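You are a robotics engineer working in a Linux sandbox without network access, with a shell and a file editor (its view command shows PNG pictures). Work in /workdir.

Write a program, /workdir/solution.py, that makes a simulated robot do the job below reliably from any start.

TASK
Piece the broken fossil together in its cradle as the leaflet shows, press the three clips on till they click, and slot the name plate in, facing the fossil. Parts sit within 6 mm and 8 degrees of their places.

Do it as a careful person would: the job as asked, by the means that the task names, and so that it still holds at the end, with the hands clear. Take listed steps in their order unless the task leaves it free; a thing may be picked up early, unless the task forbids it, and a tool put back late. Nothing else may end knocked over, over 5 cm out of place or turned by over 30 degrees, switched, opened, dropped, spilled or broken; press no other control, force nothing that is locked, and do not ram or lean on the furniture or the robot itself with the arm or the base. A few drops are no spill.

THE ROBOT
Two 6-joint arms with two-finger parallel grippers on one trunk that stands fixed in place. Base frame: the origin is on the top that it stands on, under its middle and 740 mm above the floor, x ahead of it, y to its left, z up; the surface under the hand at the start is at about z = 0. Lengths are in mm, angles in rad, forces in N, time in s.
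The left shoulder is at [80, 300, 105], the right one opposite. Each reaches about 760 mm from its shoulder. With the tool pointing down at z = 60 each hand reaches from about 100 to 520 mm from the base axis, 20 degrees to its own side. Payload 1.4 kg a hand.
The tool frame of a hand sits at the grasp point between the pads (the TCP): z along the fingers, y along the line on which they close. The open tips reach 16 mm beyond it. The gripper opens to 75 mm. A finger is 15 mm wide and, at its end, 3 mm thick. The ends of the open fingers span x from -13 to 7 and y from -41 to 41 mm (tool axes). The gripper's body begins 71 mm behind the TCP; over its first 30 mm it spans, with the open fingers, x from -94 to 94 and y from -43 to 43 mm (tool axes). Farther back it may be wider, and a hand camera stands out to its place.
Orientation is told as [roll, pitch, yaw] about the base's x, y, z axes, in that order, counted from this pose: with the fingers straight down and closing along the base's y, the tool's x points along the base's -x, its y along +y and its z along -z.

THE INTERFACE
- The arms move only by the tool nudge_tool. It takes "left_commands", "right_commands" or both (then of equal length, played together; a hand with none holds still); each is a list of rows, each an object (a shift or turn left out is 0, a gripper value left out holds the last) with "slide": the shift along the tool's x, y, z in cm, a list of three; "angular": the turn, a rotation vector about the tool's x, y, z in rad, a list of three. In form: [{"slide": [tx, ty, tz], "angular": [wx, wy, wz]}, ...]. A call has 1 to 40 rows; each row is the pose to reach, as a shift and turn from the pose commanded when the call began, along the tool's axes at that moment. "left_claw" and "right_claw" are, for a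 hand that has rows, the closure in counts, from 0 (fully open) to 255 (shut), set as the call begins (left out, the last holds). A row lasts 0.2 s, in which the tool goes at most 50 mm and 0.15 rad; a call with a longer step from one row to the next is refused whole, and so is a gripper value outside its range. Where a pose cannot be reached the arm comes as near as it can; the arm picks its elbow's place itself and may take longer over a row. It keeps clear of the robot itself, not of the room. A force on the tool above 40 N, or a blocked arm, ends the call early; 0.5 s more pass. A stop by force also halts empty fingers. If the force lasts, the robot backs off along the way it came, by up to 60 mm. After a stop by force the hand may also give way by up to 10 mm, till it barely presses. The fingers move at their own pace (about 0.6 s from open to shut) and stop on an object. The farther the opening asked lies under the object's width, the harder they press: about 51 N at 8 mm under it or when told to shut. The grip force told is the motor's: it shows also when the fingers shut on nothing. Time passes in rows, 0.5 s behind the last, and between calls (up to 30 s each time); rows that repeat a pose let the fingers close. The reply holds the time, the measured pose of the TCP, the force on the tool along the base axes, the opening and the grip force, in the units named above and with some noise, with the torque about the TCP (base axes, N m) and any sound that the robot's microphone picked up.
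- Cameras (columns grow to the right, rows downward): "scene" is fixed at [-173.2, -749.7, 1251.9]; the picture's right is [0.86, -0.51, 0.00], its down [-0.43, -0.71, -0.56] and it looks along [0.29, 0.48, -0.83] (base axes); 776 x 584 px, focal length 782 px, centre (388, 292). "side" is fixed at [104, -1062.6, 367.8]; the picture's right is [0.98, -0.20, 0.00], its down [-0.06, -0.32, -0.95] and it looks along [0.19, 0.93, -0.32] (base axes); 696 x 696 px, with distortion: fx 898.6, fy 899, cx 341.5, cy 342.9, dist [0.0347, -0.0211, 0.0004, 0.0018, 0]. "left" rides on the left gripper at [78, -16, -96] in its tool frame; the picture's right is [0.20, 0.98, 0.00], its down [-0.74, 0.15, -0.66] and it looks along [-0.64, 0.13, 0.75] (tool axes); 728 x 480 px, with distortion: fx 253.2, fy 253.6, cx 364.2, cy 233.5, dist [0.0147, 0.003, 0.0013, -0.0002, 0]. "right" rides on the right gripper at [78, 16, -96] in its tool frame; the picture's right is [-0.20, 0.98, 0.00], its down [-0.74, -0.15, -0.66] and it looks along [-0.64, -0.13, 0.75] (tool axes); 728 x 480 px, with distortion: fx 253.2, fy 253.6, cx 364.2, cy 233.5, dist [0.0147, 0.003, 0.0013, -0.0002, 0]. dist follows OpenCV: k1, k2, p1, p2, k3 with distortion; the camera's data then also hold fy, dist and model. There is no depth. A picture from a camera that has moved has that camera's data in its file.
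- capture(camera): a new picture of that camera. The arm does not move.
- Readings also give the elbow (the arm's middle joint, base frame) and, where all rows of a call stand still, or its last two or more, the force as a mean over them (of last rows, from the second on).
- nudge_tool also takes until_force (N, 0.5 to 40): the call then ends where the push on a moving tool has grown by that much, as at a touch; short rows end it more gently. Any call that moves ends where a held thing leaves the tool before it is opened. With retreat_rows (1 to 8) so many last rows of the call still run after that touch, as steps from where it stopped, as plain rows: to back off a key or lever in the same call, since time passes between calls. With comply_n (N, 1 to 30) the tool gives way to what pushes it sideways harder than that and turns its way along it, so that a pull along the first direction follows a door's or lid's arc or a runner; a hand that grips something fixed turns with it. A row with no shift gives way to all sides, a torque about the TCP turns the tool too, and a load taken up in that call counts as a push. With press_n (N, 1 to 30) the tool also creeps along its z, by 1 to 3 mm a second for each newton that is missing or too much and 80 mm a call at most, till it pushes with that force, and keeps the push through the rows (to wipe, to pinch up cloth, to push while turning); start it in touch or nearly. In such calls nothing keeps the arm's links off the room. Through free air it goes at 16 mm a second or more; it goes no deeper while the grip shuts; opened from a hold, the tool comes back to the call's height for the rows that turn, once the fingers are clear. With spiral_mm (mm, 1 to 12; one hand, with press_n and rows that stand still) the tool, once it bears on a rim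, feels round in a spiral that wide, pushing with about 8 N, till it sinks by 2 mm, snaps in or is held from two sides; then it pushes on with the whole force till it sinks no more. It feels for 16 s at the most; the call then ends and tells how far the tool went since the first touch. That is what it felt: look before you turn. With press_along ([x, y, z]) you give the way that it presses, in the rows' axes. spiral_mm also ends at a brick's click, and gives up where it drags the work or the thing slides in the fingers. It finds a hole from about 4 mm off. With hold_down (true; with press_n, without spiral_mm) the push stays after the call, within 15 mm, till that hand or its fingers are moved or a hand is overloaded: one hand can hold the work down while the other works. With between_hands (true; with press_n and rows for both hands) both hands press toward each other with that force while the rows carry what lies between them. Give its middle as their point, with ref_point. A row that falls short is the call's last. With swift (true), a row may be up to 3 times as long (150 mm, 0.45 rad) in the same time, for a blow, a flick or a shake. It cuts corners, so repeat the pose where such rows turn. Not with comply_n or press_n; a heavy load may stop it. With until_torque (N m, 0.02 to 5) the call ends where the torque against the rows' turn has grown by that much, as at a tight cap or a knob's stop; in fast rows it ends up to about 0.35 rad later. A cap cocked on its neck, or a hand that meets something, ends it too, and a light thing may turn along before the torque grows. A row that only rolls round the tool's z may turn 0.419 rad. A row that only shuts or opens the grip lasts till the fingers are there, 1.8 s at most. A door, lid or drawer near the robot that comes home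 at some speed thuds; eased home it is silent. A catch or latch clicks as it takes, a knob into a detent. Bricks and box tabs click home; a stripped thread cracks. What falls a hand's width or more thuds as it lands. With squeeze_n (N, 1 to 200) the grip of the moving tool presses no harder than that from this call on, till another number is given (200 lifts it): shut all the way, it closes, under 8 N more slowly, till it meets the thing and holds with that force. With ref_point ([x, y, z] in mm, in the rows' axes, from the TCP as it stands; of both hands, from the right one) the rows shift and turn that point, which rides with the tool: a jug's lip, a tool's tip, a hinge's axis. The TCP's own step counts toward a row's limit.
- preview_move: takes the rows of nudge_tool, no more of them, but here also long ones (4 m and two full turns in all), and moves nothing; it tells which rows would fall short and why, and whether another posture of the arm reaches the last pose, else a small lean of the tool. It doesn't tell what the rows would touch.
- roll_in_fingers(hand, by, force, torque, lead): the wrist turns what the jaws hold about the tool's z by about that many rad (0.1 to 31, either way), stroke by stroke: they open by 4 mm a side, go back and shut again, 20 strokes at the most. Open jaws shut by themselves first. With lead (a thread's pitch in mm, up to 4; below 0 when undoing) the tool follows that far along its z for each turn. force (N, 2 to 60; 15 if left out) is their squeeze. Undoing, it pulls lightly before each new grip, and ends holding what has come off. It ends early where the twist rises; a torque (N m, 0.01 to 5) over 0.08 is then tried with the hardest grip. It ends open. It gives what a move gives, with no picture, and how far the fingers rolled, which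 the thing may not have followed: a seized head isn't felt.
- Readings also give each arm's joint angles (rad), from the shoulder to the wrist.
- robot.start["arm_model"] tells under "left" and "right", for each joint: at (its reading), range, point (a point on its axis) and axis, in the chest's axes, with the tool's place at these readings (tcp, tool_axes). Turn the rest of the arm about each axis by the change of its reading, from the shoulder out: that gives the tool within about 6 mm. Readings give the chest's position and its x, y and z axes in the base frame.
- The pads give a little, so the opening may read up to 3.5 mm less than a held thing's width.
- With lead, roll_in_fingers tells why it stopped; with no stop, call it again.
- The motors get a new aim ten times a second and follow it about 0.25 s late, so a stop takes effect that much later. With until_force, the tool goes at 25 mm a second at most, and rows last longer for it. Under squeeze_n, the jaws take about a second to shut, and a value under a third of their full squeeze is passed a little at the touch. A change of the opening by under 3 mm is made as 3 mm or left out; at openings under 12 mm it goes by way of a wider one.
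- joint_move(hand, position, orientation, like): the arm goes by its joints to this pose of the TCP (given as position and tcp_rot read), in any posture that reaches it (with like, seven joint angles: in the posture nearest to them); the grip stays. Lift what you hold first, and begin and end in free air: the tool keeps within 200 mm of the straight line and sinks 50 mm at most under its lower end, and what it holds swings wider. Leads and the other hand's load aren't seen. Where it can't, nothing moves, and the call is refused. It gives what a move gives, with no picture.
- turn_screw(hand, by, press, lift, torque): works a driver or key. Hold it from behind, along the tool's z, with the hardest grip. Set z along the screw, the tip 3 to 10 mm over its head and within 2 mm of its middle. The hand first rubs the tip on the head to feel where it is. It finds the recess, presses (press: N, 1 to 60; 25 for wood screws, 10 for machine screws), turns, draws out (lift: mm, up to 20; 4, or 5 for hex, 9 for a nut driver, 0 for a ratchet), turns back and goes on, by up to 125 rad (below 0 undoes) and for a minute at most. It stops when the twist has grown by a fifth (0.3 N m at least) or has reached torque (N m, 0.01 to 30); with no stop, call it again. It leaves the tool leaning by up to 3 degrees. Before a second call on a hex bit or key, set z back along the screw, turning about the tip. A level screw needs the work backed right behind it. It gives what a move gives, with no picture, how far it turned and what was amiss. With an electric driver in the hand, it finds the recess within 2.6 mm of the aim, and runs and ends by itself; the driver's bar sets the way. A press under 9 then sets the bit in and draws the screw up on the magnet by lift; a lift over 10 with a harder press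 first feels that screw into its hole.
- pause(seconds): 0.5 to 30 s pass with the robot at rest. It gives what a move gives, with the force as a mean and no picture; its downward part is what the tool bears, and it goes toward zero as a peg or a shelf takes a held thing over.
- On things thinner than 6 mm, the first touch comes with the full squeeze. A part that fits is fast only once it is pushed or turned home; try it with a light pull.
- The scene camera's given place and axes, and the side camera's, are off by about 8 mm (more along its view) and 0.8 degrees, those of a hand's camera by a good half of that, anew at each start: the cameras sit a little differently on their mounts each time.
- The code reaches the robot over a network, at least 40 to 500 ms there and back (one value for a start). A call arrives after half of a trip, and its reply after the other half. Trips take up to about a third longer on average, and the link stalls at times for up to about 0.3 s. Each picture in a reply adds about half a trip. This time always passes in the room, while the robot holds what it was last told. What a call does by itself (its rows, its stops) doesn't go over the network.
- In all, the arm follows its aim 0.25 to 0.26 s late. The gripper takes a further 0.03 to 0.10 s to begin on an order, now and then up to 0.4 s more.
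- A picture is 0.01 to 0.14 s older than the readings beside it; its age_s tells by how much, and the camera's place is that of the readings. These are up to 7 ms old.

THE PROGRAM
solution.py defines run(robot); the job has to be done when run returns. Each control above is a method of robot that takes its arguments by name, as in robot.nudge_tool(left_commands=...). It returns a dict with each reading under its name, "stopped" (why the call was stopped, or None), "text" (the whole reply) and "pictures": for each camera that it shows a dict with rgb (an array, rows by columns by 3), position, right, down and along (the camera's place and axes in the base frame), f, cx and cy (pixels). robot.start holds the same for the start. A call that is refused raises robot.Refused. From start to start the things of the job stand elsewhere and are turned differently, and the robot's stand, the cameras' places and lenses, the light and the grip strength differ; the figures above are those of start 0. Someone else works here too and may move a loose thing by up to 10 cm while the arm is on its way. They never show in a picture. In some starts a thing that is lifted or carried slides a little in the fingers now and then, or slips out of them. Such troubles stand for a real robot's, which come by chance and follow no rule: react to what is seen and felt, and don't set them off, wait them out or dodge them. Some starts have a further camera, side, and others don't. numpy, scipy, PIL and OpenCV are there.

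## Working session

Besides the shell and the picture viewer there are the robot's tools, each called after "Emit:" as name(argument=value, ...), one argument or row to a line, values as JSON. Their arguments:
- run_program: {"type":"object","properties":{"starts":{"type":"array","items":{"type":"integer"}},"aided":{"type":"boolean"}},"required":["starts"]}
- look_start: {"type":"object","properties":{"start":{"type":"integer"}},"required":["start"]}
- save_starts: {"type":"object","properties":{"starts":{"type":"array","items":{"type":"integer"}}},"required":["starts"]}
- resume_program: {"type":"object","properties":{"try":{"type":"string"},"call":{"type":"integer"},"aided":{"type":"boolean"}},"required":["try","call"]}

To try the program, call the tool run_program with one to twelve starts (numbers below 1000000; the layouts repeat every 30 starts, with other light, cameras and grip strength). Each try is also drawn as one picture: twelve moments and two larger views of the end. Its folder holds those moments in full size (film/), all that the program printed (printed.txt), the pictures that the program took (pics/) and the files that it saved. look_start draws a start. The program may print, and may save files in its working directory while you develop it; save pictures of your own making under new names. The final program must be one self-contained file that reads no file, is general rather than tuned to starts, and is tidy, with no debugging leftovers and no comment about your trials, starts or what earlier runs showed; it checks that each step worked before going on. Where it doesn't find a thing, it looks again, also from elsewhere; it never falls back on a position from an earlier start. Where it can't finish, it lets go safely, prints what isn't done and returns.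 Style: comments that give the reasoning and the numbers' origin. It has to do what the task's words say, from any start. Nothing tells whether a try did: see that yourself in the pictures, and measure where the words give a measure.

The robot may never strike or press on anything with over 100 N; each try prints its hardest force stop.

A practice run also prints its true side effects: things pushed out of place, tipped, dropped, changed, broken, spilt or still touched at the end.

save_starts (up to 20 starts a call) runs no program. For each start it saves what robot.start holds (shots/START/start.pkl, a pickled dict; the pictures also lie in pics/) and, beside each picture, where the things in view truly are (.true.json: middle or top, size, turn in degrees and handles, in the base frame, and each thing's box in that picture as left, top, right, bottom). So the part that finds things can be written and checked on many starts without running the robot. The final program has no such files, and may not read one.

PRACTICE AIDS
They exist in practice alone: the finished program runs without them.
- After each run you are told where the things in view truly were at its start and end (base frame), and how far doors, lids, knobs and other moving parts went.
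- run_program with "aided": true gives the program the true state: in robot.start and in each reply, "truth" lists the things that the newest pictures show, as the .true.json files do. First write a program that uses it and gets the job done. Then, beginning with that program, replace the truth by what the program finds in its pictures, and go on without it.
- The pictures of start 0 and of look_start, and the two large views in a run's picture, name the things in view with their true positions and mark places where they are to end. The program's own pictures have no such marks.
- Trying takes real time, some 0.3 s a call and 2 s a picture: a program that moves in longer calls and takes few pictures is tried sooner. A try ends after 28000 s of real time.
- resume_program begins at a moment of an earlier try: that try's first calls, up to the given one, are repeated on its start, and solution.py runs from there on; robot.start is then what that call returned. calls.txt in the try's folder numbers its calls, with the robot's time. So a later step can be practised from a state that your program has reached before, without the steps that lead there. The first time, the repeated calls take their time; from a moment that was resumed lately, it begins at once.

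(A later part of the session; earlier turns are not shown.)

View /workdir/v/a.png

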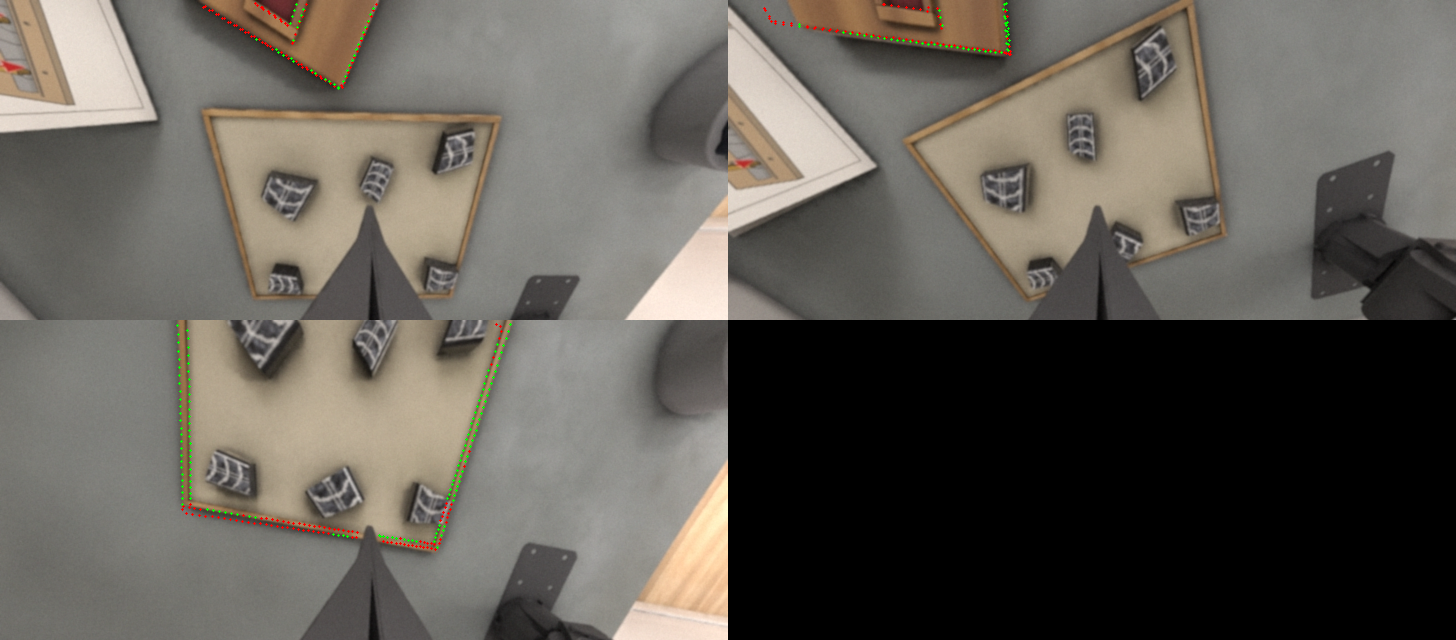

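```bash
cd /workdir && ls && wc -l src/*.py && cat src/a_geometry.py src/b_shapes.py
```

```text
armx.pkl
cr.pkl
cr.py
cr2.pkl
cr3.pkl
cr4.pkl
cr5.pkl
cr6.pkl
crfits.pkl
dev
e1.py
e2.py
e3.py
fi.pkl
fi3.pkl
kin0.py
mont.py
o0.txt
o1.txt
pi.pkl
pi2.pkl
pics
runs
shots
solution.py
src
src_015
src_016
st.py
start0
t1.py
t10.py
t11.py
t12.py
t13.py
t14.py
t15.py
t16.py
t17.py
t18.py
t19.py
t2.py
t20.py
t21.py
t22.py
t23.py
t24.py
t25.py
t26.py
t27.py
t28.py
t29.py
t3.py
t30.py
t31.py
t32.py
t33.py
t34.py
t35.py
t36.py
t37.py
t38.py
t39.py
t4.py
t40.py
t41.py
t42.py
t43.py
t44.py
t45.py
t46.py
t47.py
t48.py
t49.py
t5.py
t50.py
t51.py
t52.py
t53.py
t54.py
t55.py
t56.py
t57.py
t58.py
t6.py
t60.py
t61.py
t62.py
t63.py
t64.py
t7.py
t8.py
t9.py
tab.py
tab2.py
tex.npy
tq
tr
tru.py
v
zoom.py
   163 src/a_geometry.py
   209 src/b_shapes.py
   172 src/c_vision.py
   161 src/d_state.py
   511 src/e_scene.py
   315 src/f_planning.py
   108 src/g_motion.py
   487 src/h_job.py
  2126 total
"""Mounts the broken fossil in its cradle: nine pieces, three clips and the name plate.

The trough, the studs and the slot leave about 1 mm of play, while the arms' readings are off by
several degrees. So the hand cameras do the measuring: models of the things are fitted to the edges
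in their pictures, and one Kalman filter keeps the things' poses together with each arm's errors.
A small planner chooses arm and grip. Where one grip cannot bring a part home, the part is set down
and taken anew, or passed to the other hand.

Lengths are in mm and angles in rad. Poses are 4x4 matrices; a small change of a pose is a 6-vector
(turn, shift) in that pose's own axes.
"""
import collections
import contextlib
import functools
import itertools
import math

import cv2
import numpy as np
from scipy.linalg import block_diag
from scipy.optimize import linear_sum_assignment

# ------------------------------------------------------------------------------------- geometry

DOWN = np.diag([-1.0, 1.0, -1.0])  # the tool's axes at roll = pitch = yaw = 0
UP = np.array([0.0, 0.0, 1.0])


def rx(a):
    c, s = math.cos(a), math.sin(a)
    return np.array([[1, 0, 0], [0, c, -s], [0, s, c]])


def ry(a):
    c, s = math.cos(a), math.sin(a)
    return np.array([[c, 0, s], [0, 1, 0], [-s, 0, c]])


def rz(a):
    c, s = math.cos(a), math.sin(a)
    return np.array([[c, -s, 0], [s, c, 0], [0, 0, 1]])


def pose(R=None, t=(0, 0, 0)):
    T = np.eye(4)
    if R is not None:
        T[:3, :3] = R
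    T[:3, 3] = t
    return T


def shift(x, y, z):
    return pose(None, (x, y, z))


def inv(T):
    return pose(T[:3, :3].T, -T[:3, :3].T @ T[:3, 3])


def apply(T, points):
    return np.asarray(points, float) @ T[:3, :3].T + T[:3, 3]


def turn(v):
    return cv2.Rodrigues(np.array(v, float))[0]


def turn_vector(R):
    return cv2.Rodrigues(np.ascontiguousarray(R))[0].ravel()


def delta(x):
    return pose(turn(x[:3]), x[3:6])


def change(A, B):
    """The 6-vector x for which A @ delta(x) = B."""
    D = inv(A) @ B
    return np.concatenate([turn_vector(D[:3, :3]), D[:3, 3]])


def adjoint(T):
    """Carries a small change from the axes of T into those of its parent."""
    x, y, z = T[:3, 3]
    A = np.zeros((6, 6))
    A[:3, :3] = A[3:, 3:] = T[:3, :3]
    A[3:, :3] = np.array([[0, -z, y], [z, 0, -x], [-y, x, 0]]) @ T[:3, :3]
    return A


def unit(v):
    return v / (np.linalg.norm(v, axis=-1, keepdims=True) + 1e-12)


def spread(turns, shifts):
    """A pose's covariance from its standard deviations (one number or three of each kind)."""
    return np.diag(np.concatenate([np.ones(3) * turns, np.ones(3) * shifts]) ** 2)


# ----------------------------------------------------------------------------------- kinematics

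# Link sizes and joint ranges are those of robot.start["arm_model"], with the joints counted so that
# all are 0 with the upper arm upright, the forearm level and the fingers down. The elbow's range is
# cut short of its full stretch.
SIDES = {"left": 1, "right": -1}
UPPER_ARM, FOREARM, WRIST = 264.0, np.array([245.0, 0.0, 60.0]), 74.0
WRIST_TO_TCP = np.array([44.0, 0.0, 166.3])
LOWEST = np.array([-2.58, -1.535, -0.95, -3.106, -1.535, -2.059])
HIGHEST = np.array([2.58, 2.059, 1.483, -0.035, 1.535, 2.059])


def spare_travel(a):
    return np.minimum(a - LOWEST, HIGHEST - a).min()


def arm_foot(side):
    return np.array([60.0, 300.0 * side, 105.0])


def linkage(side, a):
    """The tool's pose, and a point on each joint's axis and that axis, at the joint angles a."""
    foot, R = arm_foot(side), rz(a[0])
    across = R[:, 1]
    shoulder = foot + 20 * R[:, 0]
    elbow = shoulder + UPPER_ARM * (R @ ry(a[1]))[:, 2]
    wrist = elbow + R @ ry(a[1] + a[2]) @ FOREARM
    R = R @ ry(a[1] + a[2] + a[3])
    knuckle = wrist - WRIST * R[:, 2]
    S = R @ rx(a[4]) @ rz(a[5]) @ DOWN
    return (pose(S, knuckle + S @ WRIST_TO_TCP), np.array([foot, shoulder, elbow, wrist, knuckle, knuckle]),
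            np.array([UP, across, across, across, R[:, 0], -S[:, 2]]))


def jacobian(T, points, axes):
    """How the tool's pose changes with each joint."""
    return np.hstack([axes @ T[:3, :3], np.cross(axes, T[:3, 3] - points) @ T[:3, :3]]).T


def joint_angles(side, T):
    """The joint angles for a tool pose, elbow up, whatever their ranges. Too far a pose stretches the elbow."""
    w = T[:3, 3] - T[:3, :3] @ WRIST_TO_TCP - arm_foot(side)
    base = math.atan2(w[1], w[0])
    M = rz(-base) @ T[:3, :3] @ DOWN
    pitch = math.atan2(M[0, 2], M[2, 2])
    x, z = math.hypot(w[0], w[1]) - 20 + WRIST * math.sin(pitch), w[2] + WRIST * math.cos(pitch)
    d = math.hypot(x, z)
    c = (UPPER_ARM ** 2 + d * d - FOREARM @ FOREARM) / (2 * UPPER_ARM * d)
    shoulder = math.atan2(x, z) - math.acos(max(-1, min(1, c)))
    fore = (math.atan2(UPPER_ARM * math.cos(shoulder) - z, x - UPPER_ARM * math.sin(shoulder))
            + math.atan2(FOREARM[2], FOREARM[0]))
    return np.array([base, shoulder, fore - shoulder, pitch - fore, math.asin(max(-1, min(1, -M[1, 2]))),
                     math.atan2(M[1, 0], M[1, 1])])


# Rough masses (kg) of upper arm, forearm, wrist, knuckle and hand, and which of them each joint bears.
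BORNE = np.array([1.4, 1.0, 0.45, 0.35, 0.8]) * np.triu(np.ones((6, 5)), -1)


def weight_torques(T, points, axes):
    """The torque (N m) that the arm's own weight puts on each joint."""
    centres = np.vstack([(points[1:4] + points[2:5]) / 2, points[4], apply(T, [-35, 0, -105])])
    lever = BORNE @ centres - BORNE.sum(1)[:, None] * points
    return 9.81e-3 * (lever[:, 0] * axes[:, 1] - lever[:, 1] * axes[:, 0])


# --------------------------------------------------------------------------------------- shapes

# Colours as the hand cameras see them in plain light; only their ratios are used.
TABLE, LINEN, RIM, WOOD = (140, 138, 128), (190, 168, 125), (175, 125, 80), (165, 110, 65)
FELT, BRASS, STEEL = (125, 45, 48), (200, 150, 45), (48, 44, 42)
STONE, GREY, WHITE, SHADOW = (40, 37, 34), (78, 76, 80), (195, 190, 182), (38, 27, 20)


def solid(bottom, top, colour, shade=0.55, smooth=False, faces=None):
    """A convex solid between two polygons. Faces 0 and 1 are these, and the sides follow. Upright
    faces are darker by `shade`; the sides of a smooth solid show as edges only in its outline."""
    n = len(bottom)
    corners = np.array(list(bottom) + list(top), float)
    rings = [list(range(n)), list(range(n, 2 * n))] + [[i, (i + 1) % n, n + (i + 1) % n, n + i] for i in range(n)]
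    middles = np.array([corners[r].mean(0) for r in rings])
    normals = unit(np.array([np.cross(corners[r] - m, np.roll(corners[r], -1, 0) - m).sum(0)
                             for r, m in zip(rings, middles)]))
    normals *= np.sign((normals * (middles - corners.mean(0))).sum(1))[:, None]
    colours = np.outer(shade + (1 - shade) * np.clip(normals[:, 2], 0, 1), colour)
    for face, own in (faces or {}).items():
        colours[face] = own
    edges = []  # two corners, two faces, smooth or not
    for i in range(n):
        j = (i + 1) % n
        edges += [(i, j, 0, 2 + i, 0), (n + i, n + j, 1, 2 + i, 0), (i, n + i, 2 + i, 2 + (i - 1) % n, smooth)]
    return corners, normals, (normals * middles).sum(1), colours, np.array(edges, int)


def slab(outline, z0, z1, colour, **looks):
    return solid([(x, y, z0) for x, y in outline], [(x, y, z1) for x, y in outline], colour, **looks)


def box(x0, x1, y0, y1, z0, z1, colour, **looks):
    return slab([(x0, y0), (x1, y0), (x1, y1), (x0, y1)], z0, z1, colour, **looks)


def rod(x, y, radius, z0, z1, colour, sides=12, **looks):
    a = np.arange(sides) * 2 * np.pi / sides
    return slab(np.c_[x + radius * np.cos(a), y + radius * np.sin(a)], z0, z1, colour, smooth=True, **looks)


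def frame(x, y, inner, outer, z0, z1, colour, inside=None):
    """Four walls round (x, y), from the inner half sizes to the outer ones. A narrow slot has a dark inside."""
    solids = [] if inside is None else [box(x - inner[0], x + inner[0], y - inner[1], y + inner[1], z0, z0 + 0.1, inside)]
    for s in (1, -1):
        solids.append(box(x - inner[0], x + inner[0], y + s * inner[1], y + s * outer[1], z0, z1, colour,
                          faces=inside and {2: inside}))
        solids.append(box(x + s * inner[0], x + s * outer[0], y - outer[1], y + outer[1], z0, z1, colour,
                          faces=inside and {5: inside}))
    return solids


class Shape:
    """A union of convex solids, with points every `step` mm along its edges."""

    def __init__(self, solids, step):
        self.hulls = [s[0] for s in solids]
        self.corners, self.normals, self.levels, self.colours = (np.concatenate([s[k] for s in solids])
                                                                 for k in range(4))
        counts = [len(s[1]) for s in solids]
        self.first = np.cumsum([0] + counts[:-1])
        self.owner = np.repeat(np.arange(len(solids)), counts)
        firsts = np.cumsum([0] + [len(h) for h in self.hulls])
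        edges = np.concatenate([s[4] + [c, c, f, f, 0] for s, c, f in zip(solids, firsts, self.first)])
        start = self.corners[edges[:, 0]]
        along = self.corners[edges[:, 1]] - start
        parts = np.maximum(1, (np.linalg.norm(along, axis=1) / step).astype(int))
        e = np.repeat(np.arange(len(edges)), parts)
        self.points = start[e] + along[e] * np.concatenate([(np.arange(n) + 0.5) / n for n in parts])[:, None]
        self.steps = (along / parts[:, None])[e]
        self.faces, self.smooth = edges[e, 2:4], edges[e, 4] > 0
        self.skin = np.vstack([self.corners, self.points[::max(1, round(3 / step))]])
        self.low, self.high = self.corners.min(0), self.corners.max(0)
        self.centre, self.radius = (self.low + self.high) / 2, np.linalg.norm(self.high - self.low) / 2

    def cast(self, eye, rays):
        """Where rays from the eye first meet the shape (in ray lengths, inf if not), and on which face."""
        depth, face = np.full(len(rays), np.inf), np.zeros(len(rays), int)
        with np.errstate(divide="ignore", invalid="ignore"):
            a, b = (self.low - eye) / rays, (self.high - eye) / rays
            near = np.minimum(a, b).max(1) <= np.maximum(a, b).min(1)
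            if near.any():
                slope = (rays[near] @ self.normals.T).astype(np.float32)
                t = (self.levels - self.normals @ eye).astype(np.float32) / slope
                enter = np.where(slope < 0, t, np.float32(0))
                first = np.maximum.reduceat(enter, self.first, 1)
                last = np.minimum.reduceat(np.where(slope >= 0, t, np.float32(1e6)), self.first, 1)
                first = np.where((first < last) & (first > 0), first, np.inf)
                depth[near] = first.min(1)
                face[near] = np.where(self.owner == first.argmin(1)[:, None], enter, -1).argmax(1)
        return depth, face

    def distance(self, points, limit):
        """How near the points come to the shape (below 0 if inside), told up to `limit`."""
        points = points[((points > self.low - limit) & (points < self.high + limit)).all(1)]
        if not len(points):
            return limit
        return min(limit, np.maximum.reduceat(points @ self.normals.T - self.levels, self.first, 1).min())


def clearance(a, Ta, b, Tb, limit):
    """The gap between two placed shapes, told up to `limit`."""
    D = inv(Tb) @ Ta
    if np.linalg.norm(apply(D, a.centre) - b.centre) > a.radius + b.radius + limit:
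        return limit
    return min(b.distance(apply(D, a.skin), limit), a.distance(apply(inv(D), b.skin), limit))


# All sizes below were measured on the things themselves with the hand cameras.
# The cradle's frame: origin on the table under its middle, x toward the wide end, y toward the slot.
DECK, TROUGH_Y, TROUGH_END, TROUGH_DEPTH = 26.0, -8.0, 140.5, 5.0
STUDS_X, STUD_Y, STUD_HEIGHT = (93.0, 0.0, -93.0), 38.0, 6.0
SLOT_Y, SLOT_DEPTH = 55.0, 9.0
BOARD_HALF, BOARD_FLOOR = (109.8, 129.8), 9.0
STAND_AT = (50.0, 95.0, BOARD_FLOOR)  # the plate's stand on its board
TAPER = 13 / 280


def half_width(x):
    """The fossil's half width at x along the trough."""
    return 17.76 + TAPER * x


# The pieces, from the narrow end: where each one's middle belongs, its length along the centre line,
# and the slopes dx/dy of the ten cuts.
PIECE_X = (-123.7, -93.5, -62.6, -32.0, -1.3, 30.6, 62.3, 93.5, 123.8)
PIECE_LENGTH = (32.1, 27.4, 33.6, 26.6, 34.0, 28.9, 33.7, 27.9, 31.9)
CUTS = (0.0, 0.411, -0.300, 0.120, 0.420, -0.200, 0.246, -0.319, 0.095, 0.0)
# Across the top, in half widths: the black bevel begins, the white border begins, the centre lines.
BEVEL, BORDER, CENTRE_LINES = 0.851, 0.758, (0.134, 0.048)
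# Where the white arcs cross the centre line.
SEPTA = (-139.7, -131, -121.7, -112.5, -102.7, -93, -82.7, -71.7, -60.7, -50, -38.7, -26, -13, -0.7, 13.5, 27.7,
         42, 56.7, 72, 88.7, 105.2, 122, 139.7)


def piece_shape(k):
    """Origin under the middle, x toward the wide end. The sides are upright for the first 14 mm."""
    half = [(1, 0), (1, 14)] + [(f, 20.85 - 2.02 * f * f) for f in (BEVEL, BORDER, *CENTRE_LINES)]
    ends = []
    for x, slope in ((-PIECE_LENGTH[k] / 2, CUTS[k]), (PIECE_LENGTH[k] / 2, CUTS[k + 1])):
        section = [(f * half_width(PIECE_X[k] + x) / (1 - f * TAPER * slope), z)
                   for f, z in half + [(-f, z) for f, z in half[::-1]]]
        ends.append([(x + y * slope, y, z) for y, z in section])
    return Shape([solid(*ends, STONE, shade=1, faces=dict(zip(range(4, 11), itertools.cycle((WHITE, GREY)))))], 1.5)


def cradle_shape():
    def level(x, y, z):
        return [(-x, -y, z), (x, -y, z), (x, y, z), (-x, y, z)]

    end, y, top = TROUGH_END, TROUGH_Y, DECK + 4.9
    narrow, wide, rim = 12.34, 24.92, 4.6  # the trough's inner half widths, and its rim's width
    felt = [(0.6 - end, y - narrow + 1), (end - 0.6, y - wide + 1), (end - 0.6, y + wide - 1),
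            (0.6 - end, y + narrow - 1)]
    solids = [box(-157, 157, -65.2, 65.2, 0, DECK - 0.8, WOOD, shade=0.8),
              solid(level(157, 65.2, DECK - 0.8), level(156.2, 64.4, DECK), WOOD, shade=0.8),
              slab(felt, DECK, DECK + 0.3, FELT),
              box(-end - 7.5, -end, y - narrow - rim, y + narrow + rim, DECK, top, WOOD),
              box(end, end + 7.5, y - wide - rim, y + wide + rim, DECK, top, WOOD)]
    for s in (1, -1):
        solids.append(slab([(-end, y + s * narrow), (end, y + s * wide), (end, y + s * (wide + rim)),
                            (-end, y + s * (narrow + rim))], DECK, top, WOOD))
        solids += [rod(x, y + s * STUD_Y, 2.4, DECK, DECK + STUD_HEIGHT, (130, 80, 20), sides=8, shade=0.9,
                       faces={1: (220, 180, 80)}) for x in STUDS_X]
    return Shape(solids + frame(0, SLOT_Y, (35.7, 3), (40.5, 7.1), DECK, DECK + SLOT_DEPTH, WOOD, SHADOW), 3.5)


@functools.lru_cache(None)
def hand_shape(opening, side):
    """Fingers, their base plates, the rails, the motor, the camera and the wrist, in the tool's frame."""
    def section(s, z, x0, x1, y0, y1):
        return [(x, s * (opening / 2 + y), z) for x, y in ((x1, y0), (x1, y1), (x0, y1), (x0, y0))]

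    solids = []
    for s in (1, -1):
        cuts = [section(s, 16, -6, 6.5, 0, 3), section(s, -12, -30, 6.5, 0.6, 7.6), section(s, -52, -62, 6.5, 3, 25)]
        solids += [solid(a, b, STEEL) for a, b in zip(cuts, cuts[1:])]
        solids.append(solid(section(s, -52, -92, 6.5, 3, 27), section(s, -68, -92, 6.5, 3, 27), STEEL))
    y = -16 * side
    return Shape(solids + [box(-94, 6, -43, 43, -101, -68, STEEL), box(-80, -8, -36, 36, -200, -101, STEEL),
                           box(-8, 80, y - 10, y + 10, -130, -116, STEEL),
                           solid([(94, y - 21, -83), (94, y + 21, -83), (63, y + 21, -111), (63, y - 21, -111)],
                                 [(109, y - 21, -101), (109, y + 21, -101), (78, y + 21, -129), (78, y - 21, -129)],
                                 STEEL)], 7)


def finger_shape(opening):
    """The fingers as their own camera sees them."""
    solids = []
    for s in (1, -1):
        cuts = [[(x, s * (opening / 2 + y), z) for x, y in ((x1, y0), (x1, y1), (x0, y1), (x0, y0))]
                for z, x0, x1, y0, y1 in ((14.8, -5.4, 6.4, -0.1, 2.7), (-12.3, -29.7, 6.4, 0.7, 7.6),
                                          (-46.3, -55, 5.7, 2.9, 22.6))]
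        solids += [solid(a, b, STEEL, shade=1) for a, b in zip(cuts, cuts[1:])]
    return Shape(solids, 1.5)


CRADLE = cradle_shape()
PIECES = [piece_shape(k) for k in range(9)]
BOARD = Shape([box(-BOARD_HALF[0], BOARD_HALF[0], -BOARD_HALF[1], BOARD_HALF[1], 0, BOARD_FLOOR, RIM, faces={1: LINEN})]
              + frame(0, 0, np.subtract(BOARD_HALF, 5), BOARD_HALF, BOARD_FLOOR, 11.9, RIM), 5)
STAND = Shape(frame(0, 0, (35.9, 2.7), (40.4, 7), 0, 8.7, (120, 80, 50), SHADOW), 2)
# The clip's origin lies between the ends of its legs, with y along the bar.
CLIP = Shape([box(-5.05, 5.05, -43, 43, 23.8, 31.8, BRASS, shade=0.7)]
             + [rod(0, y, 5.2, 0, 23.8, BRASS, shade=0.7) for y in (STUD_Y, -STUD_Y)], 1.5)
# The plate's origin lies under its middle, with x along it; the print faces -y.
PLATE = Shape([box(-34.7, 34.7, -1.9, 1.9, 0, 45.8, (55, 52, 50), faces={2: (200, 195, 180)})], 1.5)
```

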